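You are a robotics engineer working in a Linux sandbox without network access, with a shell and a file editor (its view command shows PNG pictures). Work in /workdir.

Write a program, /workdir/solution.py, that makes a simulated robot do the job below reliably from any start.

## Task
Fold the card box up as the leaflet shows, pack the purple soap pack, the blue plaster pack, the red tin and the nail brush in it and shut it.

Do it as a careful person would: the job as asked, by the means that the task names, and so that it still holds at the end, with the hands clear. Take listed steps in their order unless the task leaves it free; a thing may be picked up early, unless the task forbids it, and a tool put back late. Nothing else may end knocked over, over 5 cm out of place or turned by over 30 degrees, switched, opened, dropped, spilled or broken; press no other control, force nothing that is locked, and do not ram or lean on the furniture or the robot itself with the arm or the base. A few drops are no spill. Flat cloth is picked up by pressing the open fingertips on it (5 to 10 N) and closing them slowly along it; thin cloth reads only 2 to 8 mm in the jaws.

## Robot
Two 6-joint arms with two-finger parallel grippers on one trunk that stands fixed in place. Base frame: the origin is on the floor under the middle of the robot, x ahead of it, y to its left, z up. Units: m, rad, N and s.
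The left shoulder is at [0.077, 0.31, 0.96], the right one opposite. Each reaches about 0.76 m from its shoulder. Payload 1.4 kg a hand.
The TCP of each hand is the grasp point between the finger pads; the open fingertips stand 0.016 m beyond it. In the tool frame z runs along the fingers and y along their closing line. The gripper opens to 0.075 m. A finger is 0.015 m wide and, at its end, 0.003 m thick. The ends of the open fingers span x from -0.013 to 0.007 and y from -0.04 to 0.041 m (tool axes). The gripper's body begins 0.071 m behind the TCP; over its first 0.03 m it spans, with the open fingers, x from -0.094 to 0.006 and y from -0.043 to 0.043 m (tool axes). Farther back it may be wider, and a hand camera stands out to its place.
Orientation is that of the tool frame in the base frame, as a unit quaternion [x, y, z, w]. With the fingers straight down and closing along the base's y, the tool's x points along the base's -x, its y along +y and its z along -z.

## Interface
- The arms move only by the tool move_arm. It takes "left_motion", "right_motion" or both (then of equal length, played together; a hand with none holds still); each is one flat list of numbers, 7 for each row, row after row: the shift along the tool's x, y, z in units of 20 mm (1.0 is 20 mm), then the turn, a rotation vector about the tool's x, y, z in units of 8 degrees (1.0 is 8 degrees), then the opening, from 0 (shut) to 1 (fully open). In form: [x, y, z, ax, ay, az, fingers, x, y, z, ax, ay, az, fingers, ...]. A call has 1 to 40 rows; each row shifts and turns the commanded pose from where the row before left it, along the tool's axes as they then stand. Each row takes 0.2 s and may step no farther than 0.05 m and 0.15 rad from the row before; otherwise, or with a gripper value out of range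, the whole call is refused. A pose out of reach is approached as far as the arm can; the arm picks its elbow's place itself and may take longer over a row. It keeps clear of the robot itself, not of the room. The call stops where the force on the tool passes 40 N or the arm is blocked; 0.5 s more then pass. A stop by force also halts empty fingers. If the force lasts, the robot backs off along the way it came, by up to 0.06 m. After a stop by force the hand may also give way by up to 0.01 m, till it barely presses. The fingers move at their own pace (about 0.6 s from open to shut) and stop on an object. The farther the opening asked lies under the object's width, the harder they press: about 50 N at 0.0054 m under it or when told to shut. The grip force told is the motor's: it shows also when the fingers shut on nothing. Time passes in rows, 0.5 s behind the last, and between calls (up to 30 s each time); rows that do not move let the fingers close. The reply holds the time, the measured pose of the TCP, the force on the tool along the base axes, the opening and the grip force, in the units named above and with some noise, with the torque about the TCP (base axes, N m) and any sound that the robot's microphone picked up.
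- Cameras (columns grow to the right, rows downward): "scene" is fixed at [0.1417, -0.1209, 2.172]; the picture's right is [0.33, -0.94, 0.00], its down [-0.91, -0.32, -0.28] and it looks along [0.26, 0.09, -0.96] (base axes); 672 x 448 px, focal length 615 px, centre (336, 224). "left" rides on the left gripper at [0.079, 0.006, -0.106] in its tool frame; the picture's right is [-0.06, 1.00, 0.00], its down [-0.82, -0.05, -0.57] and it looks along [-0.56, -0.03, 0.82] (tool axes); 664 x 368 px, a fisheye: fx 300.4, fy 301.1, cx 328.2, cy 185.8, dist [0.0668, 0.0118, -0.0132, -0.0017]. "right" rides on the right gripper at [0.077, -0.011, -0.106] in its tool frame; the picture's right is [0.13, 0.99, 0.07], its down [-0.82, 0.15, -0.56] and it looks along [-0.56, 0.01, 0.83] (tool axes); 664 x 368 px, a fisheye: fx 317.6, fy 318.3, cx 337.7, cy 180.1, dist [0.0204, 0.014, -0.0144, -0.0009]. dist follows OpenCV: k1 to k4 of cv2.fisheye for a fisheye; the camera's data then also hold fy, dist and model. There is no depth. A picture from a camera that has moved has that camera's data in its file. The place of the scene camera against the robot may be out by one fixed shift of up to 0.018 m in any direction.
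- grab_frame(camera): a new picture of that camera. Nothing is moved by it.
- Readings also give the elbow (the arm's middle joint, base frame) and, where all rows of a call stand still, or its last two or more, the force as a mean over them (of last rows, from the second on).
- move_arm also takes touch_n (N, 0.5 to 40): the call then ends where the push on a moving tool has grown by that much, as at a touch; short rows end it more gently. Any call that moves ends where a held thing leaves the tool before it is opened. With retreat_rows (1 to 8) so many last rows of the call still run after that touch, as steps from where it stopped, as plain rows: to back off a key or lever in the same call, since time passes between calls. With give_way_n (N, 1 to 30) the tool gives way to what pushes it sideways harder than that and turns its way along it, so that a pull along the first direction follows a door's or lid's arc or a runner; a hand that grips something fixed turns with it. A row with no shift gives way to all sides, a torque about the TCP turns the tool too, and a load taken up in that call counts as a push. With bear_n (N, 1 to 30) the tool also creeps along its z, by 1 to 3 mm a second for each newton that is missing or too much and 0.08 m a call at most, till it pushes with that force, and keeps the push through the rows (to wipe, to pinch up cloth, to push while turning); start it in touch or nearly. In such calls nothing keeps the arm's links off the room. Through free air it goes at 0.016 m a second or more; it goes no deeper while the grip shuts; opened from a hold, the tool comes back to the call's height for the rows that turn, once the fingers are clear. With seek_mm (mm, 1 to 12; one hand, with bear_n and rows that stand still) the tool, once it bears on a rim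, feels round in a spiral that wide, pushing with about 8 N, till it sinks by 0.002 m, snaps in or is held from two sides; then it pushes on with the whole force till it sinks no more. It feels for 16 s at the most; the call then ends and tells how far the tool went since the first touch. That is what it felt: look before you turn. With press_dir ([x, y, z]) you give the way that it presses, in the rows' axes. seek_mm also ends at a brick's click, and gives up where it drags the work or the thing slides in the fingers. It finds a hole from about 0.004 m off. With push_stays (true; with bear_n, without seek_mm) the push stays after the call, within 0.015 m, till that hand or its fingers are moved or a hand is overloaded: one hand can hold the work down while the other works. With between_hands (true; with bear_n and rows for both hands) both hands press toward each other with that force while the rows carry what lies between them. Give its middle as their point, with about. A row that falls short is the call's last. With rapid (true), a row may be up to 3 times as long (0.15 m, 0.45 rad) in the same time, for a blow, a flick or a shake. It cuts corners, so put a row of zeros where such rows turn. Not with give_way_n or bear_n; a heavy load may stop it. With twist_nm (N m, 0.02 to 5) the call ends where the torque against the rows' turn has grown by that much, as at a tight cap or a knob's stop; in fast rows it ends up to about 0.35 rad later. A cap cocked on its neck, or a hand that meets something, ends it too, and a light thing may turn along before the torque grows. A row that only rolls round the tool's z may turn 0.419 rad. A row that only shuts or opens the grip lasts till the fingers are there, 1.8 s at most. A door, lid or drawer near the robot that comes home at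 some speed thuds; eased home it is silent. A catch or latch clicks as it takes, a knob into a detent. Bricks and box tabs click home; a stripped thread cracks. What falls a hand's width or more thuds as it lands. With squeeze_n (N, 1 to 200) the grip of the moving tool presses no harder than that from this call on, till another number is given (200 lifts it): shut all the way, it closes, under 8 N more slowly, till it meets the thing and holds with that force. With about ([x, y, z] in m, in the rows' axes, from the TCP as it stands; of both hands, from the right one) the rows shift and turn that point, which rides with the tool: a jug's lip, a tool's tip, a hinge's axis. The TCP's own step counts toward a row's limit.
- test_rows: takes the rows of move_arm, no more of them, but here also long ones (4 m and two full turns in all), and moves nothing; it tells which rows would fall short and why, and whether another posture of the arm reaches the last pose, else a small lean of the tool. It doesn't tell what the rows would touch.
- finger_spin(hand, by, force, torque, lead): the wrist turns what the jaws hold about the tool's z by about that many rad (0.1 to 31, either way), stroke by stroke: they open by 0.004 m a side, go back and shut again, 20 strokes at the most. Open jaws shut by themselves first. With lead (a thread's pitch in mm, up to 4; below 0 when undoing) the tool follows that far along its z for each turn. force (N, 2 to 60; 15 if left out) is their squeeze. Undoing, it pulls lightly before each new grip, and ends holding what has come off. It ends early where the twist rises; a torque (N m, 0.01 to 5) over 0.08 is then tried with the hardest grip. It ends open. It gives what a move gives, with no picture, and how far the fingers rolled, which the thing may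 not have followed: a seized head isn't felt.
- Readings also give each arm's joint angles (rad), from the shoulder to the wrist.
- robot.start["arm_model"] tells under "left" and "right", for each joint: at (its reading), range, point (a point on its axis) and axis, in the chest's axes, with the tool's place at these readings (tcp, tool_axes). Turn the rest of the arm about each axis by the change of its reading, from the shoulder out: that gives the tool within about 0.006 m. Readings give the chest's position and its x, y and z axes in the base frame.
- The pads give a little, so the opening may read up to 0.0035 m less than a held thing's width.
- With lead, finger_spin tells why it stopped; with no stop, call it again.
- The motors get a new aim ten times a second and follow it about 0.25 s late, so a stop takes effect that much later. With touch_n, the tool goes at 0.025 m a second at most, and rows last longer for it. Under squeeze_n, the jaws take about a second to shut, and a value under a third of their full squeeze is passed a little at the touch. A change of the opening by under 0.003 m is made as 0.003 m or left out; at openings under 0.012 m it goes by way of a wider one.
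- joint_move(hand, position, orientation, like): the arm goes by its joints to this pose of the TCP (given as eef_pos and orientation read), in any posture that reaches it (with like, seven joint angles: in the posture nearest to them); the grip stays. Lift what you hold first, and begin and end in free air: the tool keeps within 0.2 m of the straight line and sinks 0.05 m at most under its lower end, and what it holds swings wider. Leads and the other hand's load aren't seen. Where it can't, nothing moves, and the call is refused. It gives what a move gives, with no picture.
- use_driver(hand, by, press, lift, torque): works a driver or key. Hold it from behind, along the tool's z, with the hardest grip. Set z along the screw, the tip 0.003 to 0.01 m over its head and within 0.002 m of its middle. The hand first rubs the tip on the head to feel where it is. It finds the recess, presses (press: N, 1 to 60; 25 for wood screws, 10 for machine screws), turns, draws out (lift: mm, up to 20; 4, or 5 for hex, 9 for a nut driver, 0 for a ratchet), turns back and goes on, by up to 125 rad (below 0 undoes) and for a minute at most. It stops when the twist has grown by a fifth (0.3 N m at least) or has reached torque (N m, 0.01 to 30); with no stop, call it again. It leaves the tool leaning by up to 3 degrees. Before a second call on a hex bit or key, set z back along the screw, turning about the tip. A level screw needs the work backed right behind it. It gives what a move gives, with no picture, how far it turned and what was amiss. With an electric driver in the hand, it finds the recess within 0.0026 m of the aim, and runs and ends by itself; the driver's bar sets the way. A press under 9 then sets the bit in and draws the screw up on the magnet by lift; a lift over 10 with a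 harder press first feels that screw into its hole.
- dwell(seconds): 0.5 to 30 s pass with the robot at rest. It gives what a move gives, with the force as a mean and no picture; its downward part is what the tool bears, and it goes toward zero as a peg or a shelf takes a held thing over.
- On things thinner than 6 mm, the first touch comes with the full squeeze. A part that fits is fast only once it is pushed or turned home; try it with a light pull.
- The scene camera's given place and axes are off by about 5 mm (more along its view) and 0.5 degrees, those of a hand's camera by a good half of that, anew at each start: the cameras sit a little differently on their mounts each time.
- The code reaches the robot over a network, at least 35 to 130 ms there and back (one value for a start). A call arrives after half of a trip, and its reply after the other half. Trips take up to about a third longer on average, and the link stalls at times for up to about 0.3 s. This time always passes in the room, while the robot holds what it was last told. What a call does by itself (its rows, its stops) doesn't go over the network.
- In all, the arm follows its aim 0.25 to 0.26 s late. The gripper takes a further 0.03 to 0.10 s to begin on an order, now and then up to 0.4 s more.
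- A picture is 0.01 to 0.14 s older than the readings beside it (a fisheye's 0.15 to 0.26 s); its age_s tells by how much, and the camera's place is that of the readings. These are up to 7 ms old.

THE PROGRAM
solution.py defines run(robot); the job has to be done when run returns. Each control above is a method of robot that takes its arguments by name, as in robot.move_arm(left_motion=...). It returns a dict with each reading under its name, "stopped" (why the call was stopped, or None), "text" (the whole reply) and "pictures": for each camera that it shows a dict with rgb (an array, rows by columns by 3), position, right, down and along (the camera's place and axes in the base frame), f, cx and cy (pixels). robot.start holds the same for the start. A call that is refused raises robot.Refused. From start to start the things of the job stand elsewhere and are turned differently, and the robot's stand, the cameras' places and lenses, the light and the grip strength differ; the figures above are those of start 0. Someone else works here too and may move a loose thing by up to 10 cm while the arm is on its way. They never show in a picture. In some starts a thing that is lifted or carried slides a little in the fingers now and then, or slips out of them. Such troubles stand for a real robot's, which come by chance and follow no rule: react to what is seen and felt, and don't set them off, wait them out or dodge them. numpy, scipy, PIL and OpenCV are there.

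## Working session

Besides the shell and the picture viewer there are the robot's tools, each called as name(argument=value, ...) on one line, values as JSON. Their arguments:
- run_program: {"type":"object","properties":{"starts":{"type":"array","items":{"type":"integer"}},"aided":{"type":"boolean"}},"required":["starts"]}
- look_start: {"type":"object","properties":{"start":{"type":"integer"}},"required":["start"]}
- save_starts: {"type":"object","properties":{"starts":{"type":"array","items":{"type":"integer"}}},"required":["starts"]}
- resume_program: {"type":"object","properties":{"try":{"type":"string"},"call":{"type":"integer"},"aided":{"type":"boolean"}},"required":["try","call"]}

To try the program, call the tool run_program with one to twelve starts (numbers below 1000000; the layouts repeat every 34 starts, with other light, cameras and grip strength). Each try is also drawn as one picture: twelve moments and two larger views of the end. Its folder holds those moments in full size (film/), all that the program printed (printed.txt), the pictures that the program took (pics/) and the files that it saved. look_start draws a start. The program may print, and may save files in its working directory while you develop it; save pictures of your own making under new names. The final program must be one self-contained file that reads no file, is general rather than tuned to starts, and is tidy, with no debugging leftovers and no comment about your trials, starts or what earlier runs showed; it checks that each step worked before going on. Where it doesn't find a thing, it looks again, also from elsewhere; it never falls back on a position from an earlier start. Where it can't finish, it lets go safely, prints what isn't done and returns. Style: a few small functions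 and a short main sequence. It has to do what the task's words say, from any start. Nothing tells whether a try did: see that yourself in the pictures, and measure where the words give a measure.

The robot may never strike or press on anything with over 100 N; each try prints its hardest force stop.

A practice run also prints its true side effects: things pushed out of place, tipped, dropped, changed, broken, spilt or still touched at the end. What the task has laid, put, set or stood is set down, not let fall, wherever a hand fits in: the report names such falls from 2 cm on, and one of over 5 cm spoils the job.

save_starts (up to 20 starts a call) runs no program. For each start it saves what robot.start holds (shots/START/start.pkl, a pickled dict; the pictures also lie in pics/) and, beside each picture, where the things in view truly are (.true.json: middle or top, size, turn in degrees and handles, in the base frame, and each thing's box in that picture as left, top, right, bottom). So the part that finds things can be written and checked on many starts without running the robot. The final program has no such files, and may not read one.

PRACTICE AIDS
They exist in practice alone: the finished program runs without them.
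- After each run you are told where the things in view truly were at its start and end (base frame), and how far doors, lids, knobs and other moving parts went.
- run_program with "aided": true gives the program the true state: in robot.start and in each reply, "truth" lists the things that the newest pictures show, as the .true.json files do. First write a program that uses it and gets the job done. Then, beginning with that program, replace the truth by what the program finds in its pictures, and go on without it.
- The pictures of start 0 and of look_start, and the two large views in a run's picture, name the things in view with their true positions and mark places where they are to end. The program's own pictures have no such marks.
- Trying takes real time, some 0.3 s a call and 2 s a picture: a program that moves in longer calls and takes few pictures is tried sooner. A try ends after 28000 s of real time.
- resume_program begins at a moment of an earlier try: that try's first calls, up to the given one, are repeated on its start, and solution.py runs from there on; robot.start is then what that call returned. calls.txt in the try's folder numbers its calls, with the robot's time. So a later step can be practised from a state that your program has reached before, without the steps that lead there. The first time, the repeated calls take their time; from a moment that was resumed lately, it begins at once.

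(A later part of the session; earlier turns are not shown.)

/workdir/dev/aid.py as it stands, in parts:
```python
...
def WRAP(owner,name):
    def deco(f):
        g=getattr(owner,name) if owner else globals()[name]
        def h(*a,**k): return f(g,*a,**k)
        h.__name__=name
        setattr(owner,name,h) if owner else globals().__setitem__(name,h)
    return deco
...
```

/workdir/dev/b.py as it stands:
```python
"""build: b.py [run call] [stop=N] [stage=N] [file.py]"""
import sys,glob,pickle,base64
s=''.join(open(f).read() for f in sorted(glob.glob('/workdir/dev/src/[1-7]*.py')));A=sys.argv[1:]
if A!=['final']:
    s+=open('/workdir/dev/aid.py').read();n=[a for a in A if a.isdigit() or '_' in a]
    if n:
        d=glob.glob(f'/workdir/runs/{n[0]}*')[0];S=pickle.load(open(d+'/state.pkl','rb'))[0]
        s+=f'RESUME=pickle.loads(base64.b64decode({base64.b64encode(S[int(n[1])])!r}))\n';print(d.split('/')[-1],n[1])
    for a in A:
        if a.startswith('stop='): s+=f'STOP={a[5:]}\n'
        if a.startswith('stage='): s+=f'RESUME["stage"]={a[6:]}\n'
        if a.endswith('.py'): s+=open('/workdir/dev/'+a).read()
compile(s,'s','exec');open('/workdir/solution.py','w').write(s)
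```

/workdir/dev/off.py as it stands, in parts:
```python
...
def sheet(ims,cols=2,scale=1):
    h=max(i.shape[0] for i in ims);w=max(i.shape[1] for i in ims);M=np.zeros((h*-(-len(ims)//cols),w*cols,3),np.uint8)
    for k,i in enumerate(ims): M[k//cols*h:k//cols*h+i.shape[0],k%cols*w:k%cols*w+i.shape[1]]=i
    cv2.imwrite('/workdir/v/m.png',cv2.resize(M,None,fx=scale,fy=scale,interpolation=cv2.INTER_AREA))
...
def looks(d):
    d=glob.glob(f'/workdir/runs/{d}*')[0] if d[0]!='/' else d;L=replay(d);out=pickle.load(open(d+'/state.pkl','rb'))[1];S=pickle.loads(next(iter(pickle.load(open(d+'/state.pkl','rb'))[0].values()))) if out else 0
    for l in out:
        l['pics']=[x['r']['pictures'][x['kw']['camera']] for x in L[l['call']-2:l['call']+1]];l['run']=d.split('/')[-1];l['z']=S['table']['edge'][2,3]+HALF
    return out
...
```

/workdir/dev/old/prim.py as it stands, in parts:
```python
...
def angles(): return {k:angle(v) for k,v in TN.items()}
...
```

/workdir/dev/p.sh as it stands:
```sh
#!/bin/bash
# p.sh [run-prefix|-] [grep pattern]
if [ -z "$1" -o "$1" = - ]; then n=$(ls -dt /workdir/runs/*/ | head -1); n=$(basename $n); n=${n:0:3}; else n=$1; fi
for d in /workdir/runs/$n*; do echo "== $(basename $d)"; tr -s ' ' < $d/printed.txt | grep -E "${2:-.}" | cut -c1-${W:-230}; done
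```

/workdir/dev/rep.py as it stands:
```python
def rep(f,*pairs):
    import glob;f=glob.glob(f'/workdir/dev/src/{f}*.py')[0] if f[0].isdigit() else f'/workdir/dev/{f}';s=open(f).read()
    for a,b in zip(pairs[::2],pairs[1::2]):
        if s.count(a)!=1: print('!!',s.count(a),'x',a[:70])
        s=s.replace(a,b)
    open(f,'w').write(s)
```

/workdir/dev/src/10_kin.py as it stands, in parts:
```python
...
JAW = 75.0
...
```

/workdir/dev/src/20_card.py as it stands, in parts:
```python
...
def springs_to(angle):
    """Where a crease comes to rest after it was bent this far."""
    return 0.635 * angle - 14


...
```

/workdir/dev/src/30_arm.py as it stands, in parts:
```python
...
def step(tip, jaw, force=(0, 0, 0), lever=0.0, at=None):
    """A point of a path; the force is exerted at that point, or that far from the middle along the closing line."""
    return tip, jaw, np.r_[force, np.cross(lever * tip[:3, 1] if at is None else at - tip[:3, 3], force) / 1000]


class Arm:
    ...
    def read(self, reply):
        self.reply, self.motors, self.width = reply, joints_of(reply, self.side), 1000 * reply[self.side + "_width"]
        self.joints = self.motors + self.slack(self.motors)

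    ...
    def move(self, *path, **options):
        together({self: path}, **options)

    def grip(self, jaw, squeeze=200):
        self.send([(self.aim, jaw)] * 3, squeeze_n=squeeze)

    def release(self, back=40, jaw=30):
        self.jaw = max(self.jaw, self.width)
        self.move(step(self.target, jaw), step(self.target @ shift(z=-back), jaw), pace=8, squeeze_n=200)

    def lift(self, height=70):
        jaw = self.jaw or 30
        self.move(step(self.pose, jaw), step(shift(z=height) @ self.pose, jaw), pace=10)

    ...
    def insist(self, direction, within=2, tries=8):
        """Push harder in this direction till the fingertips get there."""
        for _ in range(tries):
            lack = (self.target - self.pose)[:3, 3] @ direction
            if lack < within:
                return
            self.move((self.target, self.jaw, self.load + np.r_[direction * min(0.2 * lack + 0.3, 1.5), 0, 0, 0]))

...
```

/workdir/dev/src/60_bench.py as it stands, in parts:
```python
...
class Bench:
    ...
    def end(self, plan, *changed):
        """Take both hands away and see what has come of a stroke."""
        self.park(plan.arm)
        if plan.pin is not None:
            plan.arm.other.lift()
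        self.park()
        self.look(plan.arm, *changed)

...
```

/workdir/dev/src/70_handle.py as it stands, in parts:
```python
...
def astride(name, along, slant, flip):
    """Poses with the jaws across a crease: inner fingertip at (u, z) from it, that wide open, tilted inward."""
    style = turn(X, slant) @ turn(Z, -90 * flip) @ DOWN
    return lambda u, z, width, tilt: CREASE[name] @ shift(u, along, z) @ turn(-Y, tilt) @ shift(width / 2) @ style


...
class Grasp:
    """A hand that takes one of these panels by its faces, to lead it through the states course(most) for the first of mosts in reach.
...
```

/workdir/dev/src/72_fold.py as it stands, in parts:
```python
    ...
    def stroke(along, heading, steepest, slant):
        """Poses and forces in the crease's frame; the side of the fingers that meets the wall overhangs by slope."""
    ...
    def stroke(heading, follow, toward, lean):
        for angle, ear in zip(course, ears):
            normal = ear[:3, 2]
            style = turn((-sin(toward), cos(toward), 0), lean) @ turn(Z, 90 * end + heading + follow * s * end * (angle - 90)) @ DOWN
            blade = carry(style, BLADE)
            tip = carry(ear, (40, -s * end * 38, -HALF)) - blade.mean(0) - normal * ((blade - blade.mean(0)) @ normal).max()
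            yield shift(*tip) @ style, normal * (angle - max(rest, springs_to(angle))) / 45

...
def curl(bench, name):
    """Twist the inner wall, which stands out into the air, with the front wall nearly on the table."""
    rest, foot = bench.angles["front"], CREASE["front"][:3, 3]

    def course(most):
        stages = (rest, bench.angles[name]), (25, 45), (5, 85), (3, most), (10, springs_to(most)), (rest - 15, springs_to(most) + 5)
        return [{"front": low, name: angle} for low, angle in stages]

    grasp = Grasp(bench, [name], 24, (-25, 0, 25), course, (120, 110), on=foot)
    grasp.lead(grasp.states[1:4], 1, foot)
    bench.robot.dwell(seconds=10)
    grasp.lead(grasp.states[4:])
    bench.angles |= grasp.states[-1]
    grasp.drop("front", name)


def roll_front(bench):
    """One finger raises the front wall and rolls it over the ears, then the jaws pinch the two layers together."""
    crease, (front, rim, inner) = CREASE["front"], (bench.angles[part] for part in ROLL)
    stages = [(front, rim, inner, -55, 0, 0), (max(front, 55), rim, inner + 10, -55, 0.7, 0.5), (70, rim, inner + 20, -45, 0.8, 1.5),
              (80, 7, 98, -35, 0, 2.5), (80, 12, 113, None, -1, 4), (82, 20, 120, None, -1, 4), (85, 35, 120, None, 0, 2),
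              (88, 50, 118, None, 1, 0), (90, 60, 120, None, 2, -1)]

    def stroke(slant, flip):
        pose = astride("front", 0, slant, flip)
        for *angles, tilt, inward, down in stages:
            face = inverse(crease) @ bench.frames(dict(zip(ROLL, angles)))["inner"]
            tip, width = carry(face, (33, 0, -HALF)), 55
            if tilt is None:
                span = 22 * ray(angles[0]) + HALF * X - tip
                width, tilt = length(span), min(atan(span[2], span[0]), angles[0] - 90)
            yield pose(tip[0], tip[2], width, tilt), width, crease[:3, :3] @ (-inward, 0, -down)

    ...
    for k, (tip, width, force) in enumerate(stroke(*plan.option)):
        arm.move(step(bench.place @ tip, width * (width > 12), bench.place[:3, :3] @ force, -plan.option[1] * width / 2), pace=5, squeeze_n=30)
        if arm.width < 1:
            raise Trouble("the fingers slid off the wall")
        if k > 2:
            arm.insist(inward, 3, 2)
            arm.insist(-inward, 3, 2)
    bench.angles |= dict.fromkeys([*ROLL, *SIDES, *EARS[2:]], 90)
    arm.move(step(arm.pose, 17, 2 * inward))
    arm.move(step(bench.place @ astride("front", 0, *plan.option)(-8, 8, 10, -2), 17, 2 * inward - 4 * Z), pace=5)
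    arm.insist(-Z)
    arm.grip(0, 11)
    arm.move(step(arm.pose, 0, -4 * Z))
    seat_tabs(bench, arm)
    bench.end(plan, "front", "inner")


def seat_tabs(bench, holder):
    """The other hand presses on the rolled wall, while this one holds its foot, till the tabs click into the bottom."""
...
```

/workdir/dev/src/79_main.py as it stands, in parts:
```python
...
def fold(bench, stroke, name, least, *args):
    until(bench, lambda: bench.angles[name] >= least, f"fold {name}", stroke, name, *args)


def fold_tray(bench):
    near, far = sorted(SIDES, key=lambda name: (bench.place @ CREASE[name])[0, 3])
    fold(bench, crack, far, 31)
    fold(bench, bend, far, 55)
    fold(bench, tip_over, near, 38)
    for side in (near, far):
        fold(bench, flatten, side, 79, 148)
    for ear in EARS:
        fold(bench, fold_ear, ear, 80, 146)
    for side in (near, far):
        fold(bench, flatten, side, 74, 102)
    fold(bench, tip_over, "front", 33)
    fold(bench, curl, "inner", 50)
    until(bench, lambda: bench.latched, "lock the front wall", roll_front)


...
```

```bash
cd /workdir; W=150 dev/p.sh - | head -110
```

```text
== 079_start84
RESUMED #427 box=436,-48/2 s+=81 e++=95 e+-=92 s-=86 w-=44 e-+=96 e--=93 236.4173770290464
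STAGE 12 tip_over fr t988 #428 box=436,-48/2 s+=81 e++=95 e+-=92 s-=86 w-=44 e-+=96 e--=93
 chose __init__ r s- 0 10 1 sc8 0s
 travel #429 soap=509,445,752/1 plas=373,-433,750/-16 tin=596,329,750/-70 nail=553,-408,752/9 |r -105,10,73 e0,0,-1 F0,0,1 w35.9
 look #433 moved 0,2/-0 z744.7 err 1,1/0.0 1s
 take #434 |r -99,-2,16 e-1,-2,0 F0,0,0 w35.9
 grip #435 box=435,-49/2 |r -99,-1,16 e-1,-1,-1 F0,0,0 w2.1
 lead #436 box=440,-129/-3t79 fr=79 ri=1 in=1 ba=-2 e+-=91 s-=90 e--=92 |r -97,-86,82 e1,-2,-1 F-1,0,-1 w2.1
 lead #438 box=434,-82/1t48 fr=48 s-=87 |r -101,-42,70 e-4,-3,-2 F0,2,-5 w2.1
 lead #439 box=433,-52/2 fr=44 ba=0 |r -101,-4,16 e-3,-4,0 F0,2,3 w2.1
 release #440 |r -102,6,72 e1,-4,-3 F0,2,4 w30.4
 look #445 moved -3,-2/-0 z744.4 fr~41 s+~82 s-~84 err 2,3/-0.2 ri=5(1) 1s
STAGE 13 curl in t1038 #445 box=433,-52/2 fr=44 ri=1 in=1 s+=81 e++=95 e+-=91 s-=87 w-=44 e-+=96 e--=92
 chose __init__ r in -25 0 -1 sc14 0s
 look #450 moved -3,-1/-0 z745.2 err -1,2/-0.0 1s
 take #451 |r -25,-143,57 e0,-4,-1 F0,1,-1 w36.4
 grip #452 box=433,-52/1 fr=42 in=2 |r -25,-142,57 e0,-2,0 F0,1,-1 w2.1
 lead #453 box=435,-50/2 fr=3 ri=10 in=111 |r -23,-124,26 e2,2,3 F0,0,0 w2.1
 lead #455 box=433,-50/2 fr=24 ri=1 in=68 |r -24,-131,51 e1,1,1 F0,0,0 w2.1
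 release #456 box=434,-52/1 in=66 |r -26,-131,98 e-1,-4,-1 F0,1,0 w30.2
 look #461 moved 3,-2/-0 z745.2 fr~22 in~59 BAD err 0,-1/0.6 ri=10(1) in=59(66) e--=96(92) 1s
STAGE 14 roll_front t1076 #461 box=434,-52/1 fr=24 ri=1 in=66 s+=81 e++=95 e+-=91 s-=87 w-=44 e-+=96 e--=92
 chose roll_front r 0 -1 sc14 pin 0,30,2 0s
 look #466 moved -1,2/0 z744.9 BAD err 0,1/0.3 ri=12(1) in=55(66) e--=97(92) 1s
 press #467 |l -3,30,12 e-3,0,-1 F0,0,2 w1.6
 press #468 fr=23 |l -3,28,2 e-3,-2,0 F0,-1,-10 w1.6
 look #473 moved 1,-2/-0 z744.9 err 1,-1/0.2 e++=92(95) e--=98(92) 1s
 roll_front #474 |r -1,-196,30 e-1,-4,-2 F1,2,-1 w50.2
 roll_front #475 |r -1,-161,28 e-1,-4,-3 F0,2,-1 w56.2
 roll_front #476 fr=44 ri=3 in=78 |r 1,-117,48 e1,-5,-5 F0,2,-1 w56.2
 roll_front #477 fr=58 ri=4 in=88 |r 2,-98,49 e2,-5,-3 F-1,3,-3 w56.2
 roll_front #478 fr=68 ri=7 in=102 s+=82 e+-=100 |r 2,-87,41 e2,-6,1 F-1,3,-7 w56.4
 insist #479 fr=70 e+-=103 |r 1,-84,41 e1,-4,1 F-1,3,-5 w56.2
 insist #480 fr=71 |r 1,-83,40 e1,-2,1 F0,4,-5 w56.2
 roll_front #481 fr=68 ri=6 in=111 s+=89 e+-=100 s-=88 e--=88 |r 1,-78,40 e1,-4,7 F1,2,-8 w36.1
 insist #482 |r 1,-76,40 e1,-3,7 F0,3,-8 w36.4
 roll_front #483 fr=70 ri=2 in=117 s+=92 s-=90 e--=89 |r 2,-78,41 e2,-4,12 F-1,4,-13 w31.2
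 insist #484 e+-=101 e--=90 |r 2,-78,41 e2,-4,12 F0,4,-12 w31.2
 insist #485 fr=71 |r 1,-78,41 e1,-4,12 F0,5,-11 w31.2
 roll_front #486 fr=72 ri=0 in=119 e--=91 |r 1,-78,43 e1,-3,17 F-2,6,-19 w30.2
 insist #487 e--=92 |r 1,-78,43 e1,-3,17 F-2,6,-18 w30.2
 roll_front #488 fr=76 e--=94 |r 1,-75,44 e1,1,21 F-3,4,-21 w30.4
 roll_front #489 fr=82 ri=1 e--=95 |r 2,-72,43 e2,7,22 F-2,2,-17 w30.7
 insist #490 fr=83 s-=89 e--=94 |r 2,-71,44 e2,8,22 F-2,1,-15 w30.2
 insist #491 fr=85 in=120 s-=88 e--=93 |r 2,-71,43 e2,8,22 F-2,-1,-15 w28.1
 roll_front #492 fr=86 ri=-1 in=122 |r 1,-68,45 e-1,3,2 F0,2,-3 w25.2
 roll_front #493 fr=88 ri=-2 in=125 |r 1,-70,44 e1,8,36 F0,3,-21 w22.6
 insist #494 fr=89 ri=-3 in=126 |r 1,-70,44 e1,8,36 F0,3,-22 w21.3
 insist #495 fr=90 in=127 |r 2,-70,44 e2,8,36 F0,3,-23 w20.0
 insist #496 fr=91 ri=-2 in=128 e--=95 |r 1,-70,45 e1,9,37 F0,3,-24 w19.5
 insist #497 e+-=100 |r 0,-71,43 e0,8,35 F0,3,-25 w19.5
 insist #498 ri=-1 e--=94 |r 0,-70,44 e0,9,36 F0,3,-26 w19.2
 insist #499 ri=0 e+-=99 |r 0,-70,44 e0,9,36 F0,3,-27 w19.2
 insist #500 ri=2 |r -1,-71,41 e-1,8,34 F0,3,-28 w19.0
 insist #501 ri=3 e+-=98 |r -2,-71,39 e-2,8,31 F0,3,-29 w19.0
 grip #502 ri=8 in=126 |r -2,-71,38 e-2,7,30 F0,3,-29 w19.0
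 roll_front #503 fr=90 ri=6 in=129 e+-=96 e--=92 |r 2,-70,42 e5,1,4 F-1,0,-6 w18.5
 lift #504 box=434,-51/1 in=135 s+=88 e+-=90 e--=90 |l -4,31,69 e0,1,-2 F0,0,0 w1.6
 travel #505 box=434,-51/2 in=136 |l -52,-76,78 e-2,1,-3 F0,1,1 w1.6
 look #509 moved 0,4/0 z744.6 BAD err 1,2/0.2 ri=81(6) in=90(136) e--=83(90) 1s
 press #510 |l -51,-77,61 e-1,0,-6 F0,0,0 w1.6
 press #511 box=434,-52/2 |l -50,-79,58 e0,-2,3 F1,-1,-6 w1.3
 seat_tabs #512 |l -50,-79,58 e0,-2,3 F1,-2,-10 w0.8
 seat_tabs #513 |l -51,-79,58 e-1,-2,3 F1,-2,-13 w0.8
 seat_tabs #514 |l -52,-79,57 e-2,-2,2 F1,-2,-16 w0.5
 seat_tabs #515 in=137 |l -53,-79,57 e-3,-2,2 F2,-2,-20 w0.3
 seat_tabs #516 |l -55,-79,52 e-5,-2,-3 F1,-1,-22 w0.0
 grip #517 |r 2,-75,42 e4,0,3 F0,0,-5 w14.8
 grip #518 ri=9 in=138 |r 1,-76,42 e4,-2,3 F-1,1,-6 w13.5
 grip #519 ri=10 in=131 s+=86 |r 2,-75,42 e5,-1,3 F-1,0,-6 w15.9
 grip #520 ri=12 ba=-1 |r 2,-75,42 e5,-1,4 F-1,1,-6 w15.1
 grip #521 ri=10 in=130 ba=0 |r 2,-75,42 e5,0,4 F-1,0,-7 w18.2
 lift #522 box=430,-52/3 ri=7 in=131 e-+=91 |l -52,-76,121 e3,2,-2 F1,-2,-2 w1.6
 release #523 box=429,-47/2 fr=52 ri=1 in=82 s+=81 |r -3,-81,111 e-2,0,-3 F0,0,0 w74.9
 look #530 moved -5,3/1 z745.4 fr~52 in~71 BAD err 0,0/0.6 ri=12(1) in=71(82) e--=79(90) 2s
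STAGE 14 roll_front t1184 #530 box=429,-47/2 fr=52 ri=1 in=82 s+=81 e++=95 e+-=90 s-=88 w-=44 e-+=91 e--=90
 chose roll_front r 0 -1 sc14 pin 0,30,2 0s
 travel #531 e+-=88 |l -3,29,77 e-3,-1,-3 F0,1,3 w1.6
 look #535 moved 1,1/0 z744.3 err 2,1/0.3 1s
 press #536 |l -4,29,12 e-4,-1,-2 F0,1,3 w1.6
 press #537 |l -4,26,3 e-4,-4,1 F0,-1,-10 w1.3
 look #542 moved -2,0/-0 z744.7 err 0,1/0.1 e++=92(95) 1s
 roll_front #543 |r -1,-149,45 e-1,-5,-2 F0,2,-1 w49.9
 roll_front #544 |r 0,-114,44 e0,-4,-4 F0,2,-1 w55.9
 roll_front #545 fr=55 ri=2 in=92 |r 0,-107,41 e0,-4,-3 F-1,2,-2 w55.9
 roll_front #546 fr=72 ri=3 in=100 |r 1,-90,40 e1,-2,-1 F0,2,-3 w55.9
 roll_front #547 fr=80 in=101 s+=82 e+-=99 |r 0,-85,40 e0,-4,0 F0,2,-5 w55.9
 insist #548 fr=81 e+-=100 |r 0,-84,41 e0,-3,1 F0,3,-5 w55.9
 insist #549 fr=79 e+-=94 |r 0,-81,41 e0,-1,1 F0,3,-3 w55.9
 roll_front #550 fr=82 ri=6 in=120 s+=89 e+-=89 s-=89 e--=89 |r 1,-75,33 e1,-1,0 F0,0,-6 w35.6
 roll_front #551 fr=83 ri=4 in=124 s+=90 s-=90 |r 1,-74,35 e1,0,6 F-1,1,-8 w28.9
 >> #552 stopped in row 4 (right hand): the held thing left the tool; the commanded pose is now the measured one
 roll_front #553 fr=89 ri=5 in=136 s+=89 e+-=90 s-=89 e--=90 |l -3,25,2 e-5,-4,1 F1,-1,-11 w1.6
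 roll_front #554 fr=90 ri=7 in=139 |r 1,-74,32 e1,1,7 F0,1,-6 w20.0
 roll_front #554 |r 1,-74,32 e1,1,7 F0,1,-6 w20.0
 roll_front #555 ri=18 in=137 s+=90 s-=90 |r 1,-74,32 e1,2,9 F0,1,-5 w16.1
 roll_front #556 fr=91 ri=30 in=133 |r 0,-75,31 e0,4,9 F0,2,-4 w13.3
 insist #557 ri=32 in=132 |r 1,-76,31 e1,3,9 F0,1,-4 w12.7
 roll_front #558 fr=90 ri=21 s+=89 s-=89 |r 0,-72,32 e-1,4,1 F1,1,1 w17.7
 roll_front #559 ri=28 in=131 |r 0,-72,26 e0,6,18 F1,2,-9 w17.9
 insist #560 ri=32 in=130 |r 0,-73,22 e0,6,14 F0,2,-9 w17.9
 insist #561 ri=35 in=129 |r 1,-73,18 e1,6,10 F0,1,-9 w17.9
 insist #562 ri=39 in=128 |r 1,-73,12 e1,5,5 F0,1,-9 w17.9
 insist #563 ri=41 in=127 |r 1,-73,5 e1,6,-3 F0,1,-8 w17.9
 grip #564 ri=46 in=125 |r 1,-74,3 e1,4,-5 F0,1,-7 w15.3
 roll_front #565 ri=48 in=124 |r 1,-75,2 e0,-1,-1 F0,0,-4 w14.0
 lift #566 ri=49 |l -4,26,66 e-1,1,-5 F0,0,1 w1.6
 travel #567 s-=90 |l -54,-75,75 e-4,2,-7 F0,0,1 w1.6
 look #571 moved 1,1/0 z744.9 BAD err 1,2/0.4 ri=85(49) in=90(124) e--=86(90) 1s
```

```bash
cd /workdir; W=130 dev/p.sh - | sed -n '111,400p' | grep -E "grip|seat|release|STAGE|press #|heard" | head -64
```

```text
 press #572 |l -55,-75,59 e-5,2,-8 F0,1,1 w1.6
 press #573 |l -53,-79,58 e-3,-2,3 F1,0,-5 w1.0
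 seat_tabs #574 box=429,-47/3 |l -53,-79,58 e-3,-2,3 F0,0,-8 w0.8
 seat_tabs #575 box=429,-48/3 in=123 |l -54,-80,58 e-4,-3,3 F2,-2,-13 w0.5
 seat_tabs #576 ri=50 |l -54,-80,58 e-4,-3,3 F2,-2,-16 w0.3
 seat_tabs #577 |l -57,-81,56 e-7,-4,1 F2,-2,-19 w0.0
 seat_tabs #578 |l -59,-80,53 e-9,-3,-2 F2,-1,-22 w0.0
 grip #579 ri=51 in=122 |r 0,-78,2 e1,-3,-1 F0,1,-5 w15.6
 grip #580 |r 1,-77,2 e2,-3,-1 F-1,1,-5 w13.5
 grip #581 ri=52 |r 1,-77,2 e2,-3,-1 F-1,1,-5 w13.5
 grip #582 |r 1,-77,2 e2,-3,-1 F-1,1,-5 w13.5
 grip #583 |r 0,-79,2 e1,-4,-1 F0,1,-4 w17.4
 release #585 box=429,-46/3 fr=52 ri=28 in=83 s+=81 s-=88 e--=89 |r -5,-77,74 e-4,1,-3 F1,0,3 w74.6
STAGE 14 roll_front t1285 #594 box=429,-46/3 fr=52 ri=28 in=83 s+=81 e++=95 e+-=90 s-=88 w-=44 e-+=91 e--=89
 press #600 |l -2,31,11 e-2,1,-2 F0,0,1 w1.6
 press #601 |l -2,29,2 e-2,-1,1 F0,-2,-11 w1.6
 grip #629 fr=90 ri=1 in=110 e+-=116 e--=90 |r -3,-72,45 e-3,6,37 F0,3,-30 w22.6
 press #637 fr=86 ri=7 |l -53,-75,61 e-3,2,-6 F0,1,1 w1.6
 press #638 box=429,-43/3 fr=85 ri=9 |l -52,-78,57 e-2,-1,2 F0,0,-6 w1.3
 seat_tabs #639 fr=84 |l -52,-78,57 e-2,-1,2 F0,0,-9 w0.8
 seat_tabs #640 ri=10 |l -53,-79,57 e-3,-2,2 F1,-2,-14 w0.8
 seat_tabs #641 |l -55,-78,56 e-5,-1,1 F2,-2,-17 w0.5
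 seat_tabs #642 |l -55,-79,56 e-5,-2,1 F2,-2,-20 w0.3
 seat_tabs #643 |l -57,-78,52 e-7,-1,-3 F1,-1,-23 w0.0
 grip #644 fr=85 ri=7 in=114 |r -2,-76,50 e3,-1,4 F0,0,-5 w19.5
 grip #645 in=116 |r -2,-76,50 e3,-1,4 F0,0,-5 w18.2
 grip #646 |r -2,-76,50 e3,-2,4 F0,1,-6 w17.7
 grip #647 fr=86 in=119 |r -2,-76,50 e3,-2,4 F0,0,-5 w16.1
 grip #648 fr=84 ri=22 in=104 |r 0,-77,49 e5,-2,3 F0,1,-5 w19.0
 release #650 box=421,-39/7 fr=52 ri=14 in=83 s+=81 |r -6,-80,118 e-2,0,-3 F1,0,2 w74.6
STAGE 14 roll_front t1406 #657 box=421,-39/7 fr=52 ri=14 in=83 s+=81 e++=95 e+-=109 s-=88 w-=44 e-+=83 e--=89
 press #663 |l -3,31,12 e-3,1,-2 F1,-1,-1 w1.6
 press #664 |l -5,29,3 e-5,-1,1 F1,-2,-12 w1.3
 grip #692 fr=90 ri=3 in=112 e+-=110 |r -3,-72,44 e-3,6,36 F0,3,-30 w23.1
 press #701 |l -53,-74,61 e-3,3,-6 F0,0,0 w1.6
 press #702 ri=10 |l -51,-77,58 e-1,0,3 F1,-1,-6 w1.3
 seat_tabs #703 fr=86 in=113 |l -53,-78,57 e-3,-1,2 F0,0,-9 w1.0
 seat_tabs #704 |l -54,-78,56 e-4,-1,1 F1,-1,-12 w0.8
 seat_tabs #705 ri=11 |l -55,-79,56 e-5,-2,1 F1,-1,-16 w0.5
 seat_tabs #706 |l -57,-77,53 e-7,0,-2 F1,-1,-19 w0.3
 seat_tabs #707 |l -57,-77,51 e-7,0,-4 F1,-1,-22 w0.0
 grip #708 fr=87 ri=6 in=120 |r -1,-75,48 e3,0,4 F0,0,-5 w17.9
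 grip #709 fr=88 in=121 |r -1,-76,48 e3,-1,4 F0,0,-6 w17.2
 grip #710 in=123 |r -1,-76,48 e3,-1,4 F0,0,-6 w16.4
 grip #711 fr=89 in=125 |r -1,-76,48 e3,-1,4 F0,0,-6 w15.3
 grip #712 fr=87 ri=22 in=109 |r -1,-76,48 e3,-1,4 F0,0,-5 w18.2
 release #714 box=415,-36/11 fr=52 ri=14 in=83 s+=81 |r -5,-80,117 e-2,1,-3 F1,0,2 w74.9
STAGE 14 roll_front t1524 #721 box=415,-36/11 fr=52 ri=14 in=83 s+=81 e++=95 e+-=103 s-=86 w-=44 e-+=78 e--=89
 press #727 |l -1,33,11 e-1,3,-3 F0,-1,0 w1.6
 press #728 |l -1,31,2 e-1,1,1 F0,-2,-12 w1.3
 grip #759 |r 0,-73,2 e0,5,-6 F0,1,-4 w17.4
 press #767 |l -54,-73,57 e-4,4,-10 F0,1,1 w1.6
 press #768 ri=43 |l -54,-78,57 e-4,-1,2 F1,-1,-6 w1.0
 seat_tabs #769 |l -55,-78,56 e-5,-1,1 F1,0,-9 w0.8
 seat_tabs #770 box=415,-38/11 in=125 |l -55,-79,57 e-5,-2,2 F1,0,-12 w0.5
 seat_tabs #771 |l -56,-80,57 e-6,-3,2 F1,1,-15 w0.5
 seat_tabs #772 ri=44 |l -57,-78,56 e-7,-1,1 F1,-1,-19 w0.0
 seat_tabs #773 in=124 |l -59,-77,51 e-9,0,-4 F1,1,-21 w0.0
 grip #774 ri=45 |r -1,-75,2 e1,-2,0 F0,0,-5 w17.2
 grip #775 |r -1,-75,2 e1,-2,0 F0,0,-5 w16.9
 grip #776 ri=46 in=123 |r -1,-75,2 e1,-2,0 F0,0,-5 w16.9
 grip #777 |r -1,-75,2 e1,-2,0 F0,0,-5 w16.9
 grip #778 ri=48 in=122 |r -2,-76,2 e0,-3,0 F0,1,-5 w18.7
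 release #780 box=414,-36/11 fr=52 ri=23 in=83 s+=81 e--=89 |r -5,-78,73 e-3,-1,-3 F1,0,1 w74.9
```

```bash
cd /workdir/dev; cat > /tmp/a.py <<'E'
from off import *
L=pickle.load(open('/workdir/runs/079_start84/log.pkl','rb'))
for n in list(range(550,567))+list(range(578,585))+list(range(757,761))+list(range(773,779)):
    l=L[n-426];r=l['r']
    if 'right_width' in r: print(n,round(r['right_width']*1e3,1),r['right_grasp_force'],l['kw'].get('squeeze_n'),round(l['kw'].get('right_motion',[-1])[-1]*75,1),end=' | ')
print()
L=pickle.load(open('/workdir/runs/062_start16/log.pkl','rb'))
for n in range(299,321):
    l=L[n-282];r=l['r']
    if 'right_width' in r: print(n,round(r['right_width']*1e3,1),r['right_grasp_force'],l['kw'].get('squeeze_n'),round(l['kw'].get('right_motion',[-1])[-1]*75,1),end=' | ')
l=[l for l in looks('079') if l['no']==571][0]
sheet([cv2.resize(p['rgb'][30:300,150:520,::-1],None,fx=2,fy=2,interpolation=cv2.INTER_CUBIC) for p in l['pics'][:2]])
E
./py /tmp/a.py
```

```text
550 35.6 1.7 30 35.5 | 551 28.9 7.5 30 28.3 | 552 21.6 1.5 30 21.3 | 553 21.6 2.3 None -75 | 554 20.0 2.5 30 21.3 | 555 16.1 10.4 30 15.0 | 556 13.3 29.2 30 0.0 | 557 12.7 27.1 None 0.0 | 558 17.7 5.6 None 17.0 | 559 17.9 6.3 None 17.0 | 560 17.9 6.6 None 17.0 | 561 17.9 6.2 None 17.0 | 562 17.9 6.6 None 17.0 | 563 17.9 6.2 None 17.0 | 564 15.3 7.2 11 0.0 | 565 14.0 8.3 None 0.0 | 566 14.0 8.0 None -75 | 578 14.0 8.3 None -75 | 579 15.6 0.0 20 14.0 | 580 13.5 15.5 20 0.0 | 581 13.5 16.3 20 14.0 | 582 13.5 15.6 20 0.0 | 583 17.4 0.1 20 18.0 | 584 17.4 0.1 None -75 | 757 17.7 4.2 None -75 | 758 17.7 3.4 None 17.0 | 759 17.4 10.4 11 0.0 | 760 17.4 10.4 None 0.0 | 773 17.4 9.7 None -75 | 774 17.2 19.9 20 14.0 | 775 16.9 20.0 20 0.0 | 776 16.9 19.8 20 14.0 | 777 16.9 19.4 20 0.0 | 778 18.7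 0.0 20 18.0 | 
299 32.9 17.6 30 29.9 | 300 30.1 29.4 30 23.2 | 301 27.9 28.6 30 16.2 | 302 20.1 4.3 None 16.2 | 303 8.4 28.4 30 0.0 | 304 16.4 3.5 None 17.0 | 305 16.1 2.3 None 17.0 | 306 9.3 14.7 12 0.0 | 307 9.3 14.7 None 0.0 | 308 9.0 14.1 None -75 | 309 9.0 14.8 None -75 | 310 9.0 14.5 None -75 | 311 9.0 14.1 None -75 | 312 9.0 14.3 None -75 | 313 9.0 14.2 None -75 | 314 9.0 14.1 None -75 | 315 9.0 14.4 None -75 | 316 9.0 13.9 None -75 | 317 8.7 33.5 30 0.0 | 318 8.7 34.4 None 0.0 | 320 29.8 0.2 None 30.0 | 
```

View /workdir/v/m.png

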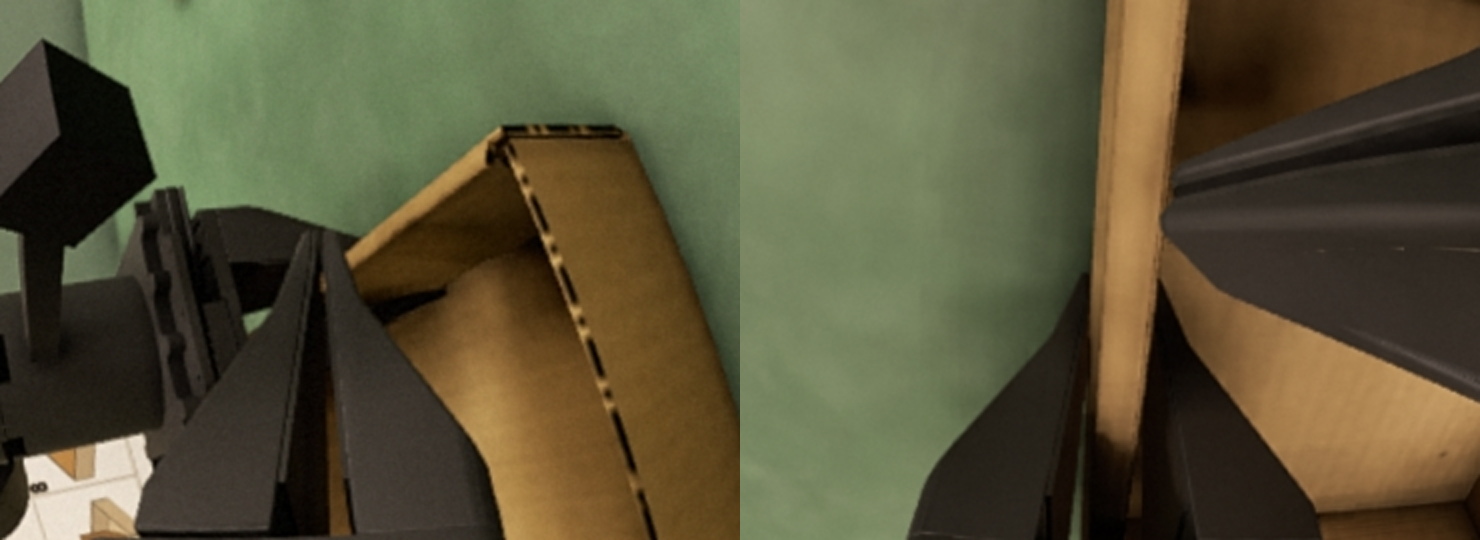

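```bash
cd /workdir/dev; W=120 ./p.sh 074_start84 'STAGE' | head -9;  W=120 ./p.sh 077 's\+=' | head -12; cat > /tmp/ed.py <<'E'
from rep import rep
s=open('/workdir/dev/src/72_fold.py').read()
a,b=s.index('        stages = (rest, bench.angles[name])'),s.index('        return [{"front": low')
s=s[:a]+'        stages = (rest, 0), (25, 45), (15, 85), (15, most), (20, springs_to(most)), (rest - 10, springs_to(most) + 5)\n'+s[b:]
a,b=s.index('    stages = [(front, rim'),s.index('    def stroke(slant, flip)')
s=s[:a]+'''    stages = [(front, rim, inner, -55, 0, 0), (70, rim, inner, -55, 0.7, 0.5), (86, rim, inner, -45, 0.8, 1.5), (82, 62, 45, -35, -0.5, 2.5),
              (80, 68, 57, None, -1, 4), (81, 72, 70, None, -1, 3), (84, 72, 83, None, 0, 0)]

'''+s[b:]
a,b=s.index('    arm.move(step(arm.pose, 17, 2 * inward))'),s.index('    bench.end(plan, "front", "inner")')
s=s[:a]+'''    arm.move(step(arm.pose, 24, 2 * inward))
    arm.move(step(bench.place @ astride("front", 0, *plan.option)(-21, 7, 24, 0), 24, 2 * inward - 4 * Z), pace=5)
    arm.insist(-Z)
    arm.move(step(arm.pose, 24))
    clicks = bench.clicks()
    arm.move(step(bench.place @ astride("front", 0, *plan.option)(-8, 6, 10, 0), 0), pace=3, squeeze_n=30)
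    arm.grip(15)
    bench.latched = bench.clicks() > clicks
    arm.release(75, JAW)
'''+s[b:]
open('/workdir/dev/src/72_fold.py','w').write(s)
rep('72','Grasp(bench, [name], 24, (-25, 0, 25), course, (120, 110), on=foot)','Grasp(bench, ["inner"], 52, (-25, 0, 25), course, (108, 100), on=foot)')
rep('79','fold(bench, curl, "inner", 50)','fold(bench, curl, "rim", 40)',"fold(bench, fold_ear, ear, 80, 146)","fold(bench, fold_ear, ear, 76 + 6 * ear[2], 140 + 5 * ear[2])")
E
./py /tmp/ed.py; cat > e1.py <<'E'
@WRAP(None,'roll_front')
def _(g,b):
    g(b)
    if not b.latched: raise Done
E
./py b.py 079 445 stop=20 e1.py
```

```text
== 074_start84
STAGE 1 crack s+ t182 #93 box=412,-129/1
STAGE 1 crack s+ t337 #184 box=380,-89/-7
STAGE 1 crack s+ t385 #205 box=369,-89/-9 s+=6
STAGE 2 bend s+ t450 #228 box=366,-87/-9 s+=33
STAGE 3 tip_over s- t486 #244 box=372,-84/-10 s+=83 e++=-1 e+-=-1
STAGE 4 flatten s- 148 t607 #286 box=438,-62/10 s+=83 e++=1 e+-=-1 s-=48 w-=43 e-+=1
STAGE 6 fold_ear e++ 150 t693 #317 box=441,-62/11 s+=83 e++=1 e+-=-1 s-=88 w-=43 e-+=-14 e--=-14
STAGE 6 fold_ear e++ 150 t764 #340 box=440,-66/10 s+=83 e++=1 e+-=-1 s-=88 w-=43 e-+=-14 e--=-14
== 077_start84
RESUMED #317 box=438,-58/12 s+=83 e++=1 e+-=-1 s-=88 w-=44 e-+=-14 e--=-13
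STAGE 6 fold_ear e++ 150 t694 #317 box=438,-58/12 s+=83 e++=1 e+-=-1 s-=88 w-=44 e-+=-14 e--=-13
 travel #318 s+=81 e-+=-13 soap=509,445,752/1 plas=373,-433,750/-16 tin=596,329,750/-70 nail=553,-408,752/9 |r -100,0,75
 grip #324 box=439,-59/11 s+=80 s-=90 |r -95,-1,28 e2,-1,2 F0,1,1 w2.1
 grip #338 box=431,-53/3 s+=86 |r 99,-33,29 e0,-3,-1 F0,1,-1 w2.1
 fold_ear #345 box=430,-53/3 s+=85 e++=161 |l 82,43,32 e7,-1,2 F1,-1,-1 w0.0
 lift #349 s+=81 |r 98,-33,94 e-1,-1,-5 F0,0,0 w29.6
STAGE 7 fold_ear e-+ 150 t783 #354 box=430,-52/3 s+=81 e++=95 e+-=-1 s-=88 w-=44 e-+=-13 e--=-13
STAGE 8 fold_ear e+- 150 t850 #377 box=433,-54/2 s+=81 e++=95 e+-=-1 s-=86 w-=44 e-+=96 e--=-13
 take #384 s+=85 e++=110 |l 96,47,50 e-3,-8,20 F2,-1,-4 w40.3
 grip #385 box=432,-50/0 s+=91 e++=111 |l 99,47,49 e1,-8,19 F1,0,-3 w2.3
079_start84 445
```

resume_program(try="079_start84", call=445, aided=true)

```text
start 84: the program ran to its end; ended at 1145 s after 57 calls; force stops 0; side effects: none; picture: runs/080_start84/film.png
truly, at the start (base frame, m): card box middle [0.412, -0.129, 0.742], turned 1.0 degrees; purple soap pack middle [0.484, 0.269, 0.752], turned 66.0 degrees; card box inside top [0.412, -0.127, 0.744], turned 1.0 degrees; blue plaster pack middle [0.373, -0.433, 0.75], turned -16.0 degrees; red tin middle [0.596, 0.329, 0.75], turned -70.0 degrees; nail brush middle [0.553, -0.408, 0.752], turned 9.0 degrees; card box wall top middle [0.414, -0.265, 0.742], turned to -0.0 degrees (shut 90.0, open 0.0); card box inner wall middle [0.414, -0.294, 0.742], turned to -0.0 degrees (shut 90.0, open 0.0); card box front wall middle [0.413, -0.236, 0.742], turned to -0.0 degrees (shut 90.0, open 0.0); card box left front ear middle [0.291, -0.238, 0.742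], turned to -0.0 degrees (shut 90.0, open 0.0); card box left side middle [0.29, -0.131, 0.742], turned to 0.0 degrees (shut 90.0, open 0.0); card box right front ear middle [0.535, -0.235, 0.742], turned to -0.0 degrees (shut 90.0, open 0.0); card box right side middle [0.534, -0.128, 0.742], turned to 0.0 degrees (shut 90.0, open 0.0); card box back wall middle [0.411, -0.022, 0.742], turned to -0.0 degrees (shut 90.0, open 0.0); card box left back ear middle [0.289, -0.024, 0.742], turned to 0.0 degrees (shut 90.0, open 0.0); card box lid flap middle [0.408, 0.178, 0.742], turned to 0.0 degrees (shut 90.0, open 0.0)
truly, at the end (base frame, m): card box middle [0.436, -0.049, 0.743], turned 1.0 degrees; purple soap pack middle [0.509, 0.445, 0.752], turned 1.0 degrees; card box inside top [0.436, -0.048, 0.744], turned 1.0 degrees; blue plaster pack middle [0.373, -0.433, 0.75], turned -16.0 degrees; red tin middle [0.596, 0.329, 0.75], turned -70.0 degrees; nail brush middle [0.553, -0.408, 0.752], turned 9.0 degrees; card box lid flap middle [0.428, 0.257, 0.743], turned to 0.1 degrees (shut 90.0, open 0.0); card box left lid wing middle [0.324, 0.161, 0.756], turned to 43.8 degrees (shut 90.0, open 0.0); card box wall top middle [0.439, -0.162, 0.786], turned to 49.8 degrees (shut 90.0, open 0.0); card box inner wall middle [0.438, -0.137, 0.796], turned to 62.7 degrees (shut 90.0, open 0.0); card box lid middle [0.431, 0.16, 0.743], turned to -0.0 degrees (shut 90.0, open 0.0); card box left front ear middle [0.37, -0.13, 0.769], turned to 89.2 degrees (shut 90.0, open 0.0); card box front wall middle [0.438, -0.147, 0.763], turned to 51.4 degrees (shut 90.0, open 0.0)
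truly, parts that move: card box wall top turns from 90 (shut) to 0 (open) degrees: -0 at the start, -0 to 91.6 on the way, 49.8 at the end; card box inner wall turns from 90 (shut) to 0 (open) degrees: -0 at the start, -0 to 110.1 on the way, 62.7 at the end; card box front wall turns from 90 (shut) to 0 (open) degrees: -0 at the start, -0 to 90 on the way, 51.4 at the end; card box left front ear turns from 90 (shut) to 0 (open) degrees: -0 at the start, -0 to 93.1 on the way, 89.2 at the end; card box left side turns from 90 (shut) to 0 (open) degrees: 0 at the start, 0 to 90.4 on the way, 88.1 at the end; card box right front ear turns from 90 (shut) to 0 (open) degrees: -0 at the start, -0 to 102.6 on the way, 87.4 at the end; card box right side turns from 90 (shut) to 0 (open) degrees: 0 at the start, 0 to 92 on the way, 82.4 at the end; card box back wall turns from 90 (shut) to 0 (open) degrees: -0 at the start, -1.7 to -0 on the way, 0 at the end
```

```bash
cd /workdir; W=150 dev/p.sh - | head -130
```

```text
== 080_start84
RESUMED #446 box=433,-52/2 fr=44 ri=1 in=1 s+=81 e++=95 e+-=91 s-=87 w-=44 e-+=96 e--=92 230.24129475582492
STAGE 13 curl ri t1038 #447 box=433,-52/2 fr=44 ri=1 in=1 s+=81 e++=95 e+-=91 s-=87 w-=44 e-+=96 e--=92
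 chose __init__ r in -25 30 -1 sc13 0s
 travel #448 soap=509,445,752/1 plas=373,-433,750/-16 tin=596,329,750/-70 nail=553,-408,752/9 |r -64,-171,83 e-1,-3,-1 F2,3,-2 w36.4
 look #452 moved 1,0/0 z744.5 err 3,2/0.2 1s
 take #453 |r -26,-120,38 e-1,0,1 F0,0,-1 w36.4
 grip #454 box=433,-52/1 in=0 |r -25,-120,39 e0,0,1 F0,0,0 w2.1
 lead #455 box=436,-46/3 fr=28 ri=87 in=8 |r -18,-121,28 e7,8,12 F1,0,-1 w2.3
 lead #457 box=436,-48/2 fr=32 ri=56 in=2 |r -22,-121,32 e3,4,2 F-1,-1,1 w2.1
 release #458 box=436,-49/1 fr=33 ri=51 |r -61,-126,96 e3,-2,0 F-1,0,3 w29.6
 look #463 moved 2,1/-0 z744.8 fr~32 ri~57 err 0,-1/0.7 ri=57(51) in=-3(2) 1s
STAGE 14 roll_front t1076 #463 box=436,-49/1 fr=33 ri=51 in=2 s+=81 e++=95 e+-=91 s-=87 w-=44 e-+=96 e--=92
 chose roll_front r 0 -1 sc14 pin 0,30,2 0s
 look #468 moved 0,1/0 z745.0 err 1,0/0.4 ri=55(51) in=-4(2) 1s
 press #469 |l -3,30,12 e-3,0,-2 F0,0,1 w1.6
 press #470 |l -3,27,3 e-3,-3,1 F1,-2,-11 w1.6
 look #475 moved 0,-1/-0 z745.1 err 1,-1/0.2 ri=56(51) in=-4(2) e++=92(95) e-+=91(96) e--=96(92) 1s
 roll_front #476 |r 0,-185,43 e0,-5,-1 F1,2,-1 w49.7
 roll_front #477 |r -1,-149,40 e-1,-4,-4 F0,2,-1 w55.6
 roll_front #478 fr=66 ri=57 |r 0,-99,53 e0,-5,-6 F0,3,-1 w55.6
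 roll_front #479 fr=78 ri=65 |r 1,-79,54 e1,-4,-4 F-1,2,-3 w55.6
 roll_front #480 fr=83 ri=82 in=7 s+=85 e+-=103 |r 1,-72,40 e1,1,5 F-1,1,-7 w55.9
 roll_front #481 fr=77 ri=92 in=15 s+=91 e+-=100 s-=90 e--=89 |r 2,-71,39 e2,0,8 F-1,2,-11 w39.5
 roll_front #482 fr=83 ri=46 in=78 s+=92 s-=88 |r 1,-70,37 e1,3,10 F-1,1,-13 w32.0
 roll_front #483 fr=87 ri=24 in=104 |r 1,-69,37 e1,5,13 F-1,1,-9 w27.3
 insist #484 fr=88 ri=22 in=107 e+-=99 e--=90 |r 2,-70,37 e2,4,13 F-1,0,-9 w26.0
 insist #485 fr=89 ri=24 |r 3,-71,37 e3,3,13 F-1,-1,-10 w25.0
 roll_front #486 ri=34 in=98 |r 1,-69,37 e-2,2,0 F0,1,1 w25.2
 >> #487 stopped in row 7 (right hand): the held thing left the tool; the commanded pose is now the measured one
 roll_front #488 fr=88 ri=75 in=88 s+=88 e+-=90 |l -4,28,2 e-4,-3,1 F1,-1,-11 w1.6
 roll_front #489 |r -2,-70,3 e-2,3,-4 F0,1,-3 w24.2
 roll_front #489 |r -2,-70,3 e-2,3,-4 F0,1,-3 w24.2
 roll_front #490 |r -2,-69,2 e0,1,0 F0,0,0 w24.2
 roll_front #491 fr=90 ri=70 in=110 |r -2,-76,2 e-2,2,-4 F0,-1,2 w8.6
 grip #492 in=109 |r -3,-78,3 e-3,1,-3 F1,0,2 w14.8
 release #493 fr=51 ri=50 in=63 s+=82 e+-=87 e--=89 |r -3,-78,78 e-3,1,-3 F1,0,2 w74.6
 look #502 moved 1,2/0 z745.7 fr~51 in~40 BAD err 1,2/0.7 ri=72(50) in=40(63) 3s
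END t1145 #502 box=436,-49/1 fr=51 ri=50 in=63 s+=82 e++=95 e+-=87 s-=88 w-=44 e-+=96 e--=89
 
```

```bash
cd /workdir/dev; cat > /tmp/ed.py <<'E'
from rep import rep
rep('72',"""    clicks = bench.clicks()
    arm.move(step(bench.place @ astride("front", 0, *plan.option)(-8, 6, 10, 0), 0), pace=3, squeeze_n=30)
    arm.grip(15)
    bench.latched = bench.clicks() > clicks
    arm.release(75, JAW)
""","""    clicks = bench.clicks()
    arm.move(step(bench.place @ astride("front", 0, *plan.option)(-8, 4, 10, 0), 0, -3 * Z), pace=3, squeeze_n=30)
    seat_tabs(bench, arm, clicks)
    arm.release(75, JAW)
""","def seat_tabs(bench, holder):","def seat_tabs(bench, holder, clicks):","    arm, clicks = holder.other, bench.clicks()\n","    arm = holder.other\n",
"""    for force in (8, 11, 14, 17, 20):
        arm.move(step(arm.target, 2, -force * Z))
    for jaw in (14, 0, 14, 0, 18):
        if bench.clicks() == clicks:
            holder.grip(jaw, 20)
    bench.latched = bench.clicks() > clicks
    arm.lift()
    holder.release(75, JAW)
""","""    for force, jaw in ((9, 13), (13, 13), (17, 13), (21, 13), (21, 0), (21, 13), (26, 13), (26, 16)):
        if bench.clicks() == clicks:
            arm.move(step(arm.target, 2, -force * Z))
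            holder.grip(jaw, 30)
    bench.latched = bench.clicks() > clicks
    arm.lift()
""")
E
./py /tmp/ed.py; ./py b.py 080 463 stop=20 e1.py
```

```text
080_start84 463
```

resume_program(try="080_start84", call=463, aided=true)

```text
start 84: the program ran to its end; ended at 1545 s after 211 calls; force stops 0; side effects: none; picture: runs/081_start84/film.png
truly, at the start (base frame, m): card box middle [0.412, -0.129, 0.742], turned 1.0 degrees; purple soap pack middle [0.484, 0.269, 0.752], turned 66.0 degrees; card box inside top [0.412, -0.127, 0.744], turned 1.0 degrees; blue plaster pack middle [0.373, -0.433, 0.75], turned -16.0 degrees; red tin middle [0.596, 0.329, 0.75], turned -70.0 degrees; nail brush middle [0.553, -0.408, 0.752], turned 9.0 degrees; card box wall top middle [0.414, -0.265, 0.742], turned to -0.0 degrees (shut 90.0, open 0.0); card box inner wall middle [0.414, -0.294, 0.742], turned to -0.0 degrees (shut 90.0, open 0.0); card box front wall middle [0.413, -0.236, 0.742], turned to -0.0 degrees (shut 90.0, open 0.0); card box left front ear middle [0.291, -0.238, 0.742], turned to -0.0 degrees (shut 90.0, open 0.0); card box left side middle [0.29, -0.131, 0.742], turned to 0.0 degrees (shut 90.0, open 0.0); card box right front ear middle [0.535, -0.235, 0.742], turned to -0.0 degrees (shut 90.0, open 0.0); card box right side middle [0.534, -0.128, 0.742], turned to 0.0 degrees (shut 90.0, open 0.0); card box back wall middle [0.411, -0.022, 0.742], turned to -0.0 degrees (shut 90.0, open 0.0); card box left back ear middle [0.289, -0.024, 0.742], turned to 0.0 degrees (shut 90.0, open 0.0); card box lid flap middle [0.408, 0.178, 0.742], turned to 0.0 degrees (shut 90.0, open 0.0)
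truly, at the end (base frame, m): card box middle [0.452, -0.036, 0.782], turned -3.0 degrees; purple soap pack middle [0.509, 0.445, 0.752], turned 1.0 degrees; card box inside top [0.452, -0.034, 0.783], turned -3.0 degrees; blue plaster pack middle [0.373, -0.433, 0.75], turned -16.0 degrees; red tin middle [0.596, 0.329, 0.75], turned -70.0 degrees; nail brush middle [0.553, -0.408, 0.752], turned 9.0 degrees; card box lid flap middle [0.467, 0.247, 0.762], turned to 65.3 degrees (shut 90.0, open 0.0); card box left lid wing middle [0.376, 0.17, 0.762], turned to 103.6 degrees (shut 90.0, open 0.0); card box lid middle [0.463, 0.162, 0.743], turned to -0.3 degrees (shut 90.0, open 0.0); card box front wall middle [0.449, -0.095, 0.844], turned to 89.5 degrees (shut 90.0, open 0.0)
truly, parts that move: card box wall top turns from 90 (shut) to 0 (open) degrees: -0 at the start, -0 to 91.8 on the way, 80.7 at the end; card box inner wall turns from 90 (shut) to 0 (open) degrees: -0 at the start, -0 to 109.2 on the way, 98.4 at the end; card box front wall turns from 90 (shut) to 0 (open) degrees: -0 at the start, -0 to 89.9 on the way, 89.5 at the end; card box left front ear turns from 90 (shut) to 0 (open) degrees: -0 at the start, -0 to 91.8 on the way, 89.6 at the end; card box left side turns from 90 (shut) to 0 (open) degrees: 0 at the start, 0 to 91.5 on the way, 91.2 at the end; card box right front ear turns from 90 (shut) to 0 (open) degrees: -0 at the start, -0 to 102 on the way, 89.6 at the end; card box right side turns from 90 (shut) to 0 (open) degrees: 0 at the start, 0 to 92 on the way, 88.7 at the end; card box back wall turns from 90 (shut) to 0 (open) degrees: -0 at the start, -0.2 to 79.6 on the way, 29.2 at the end
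```

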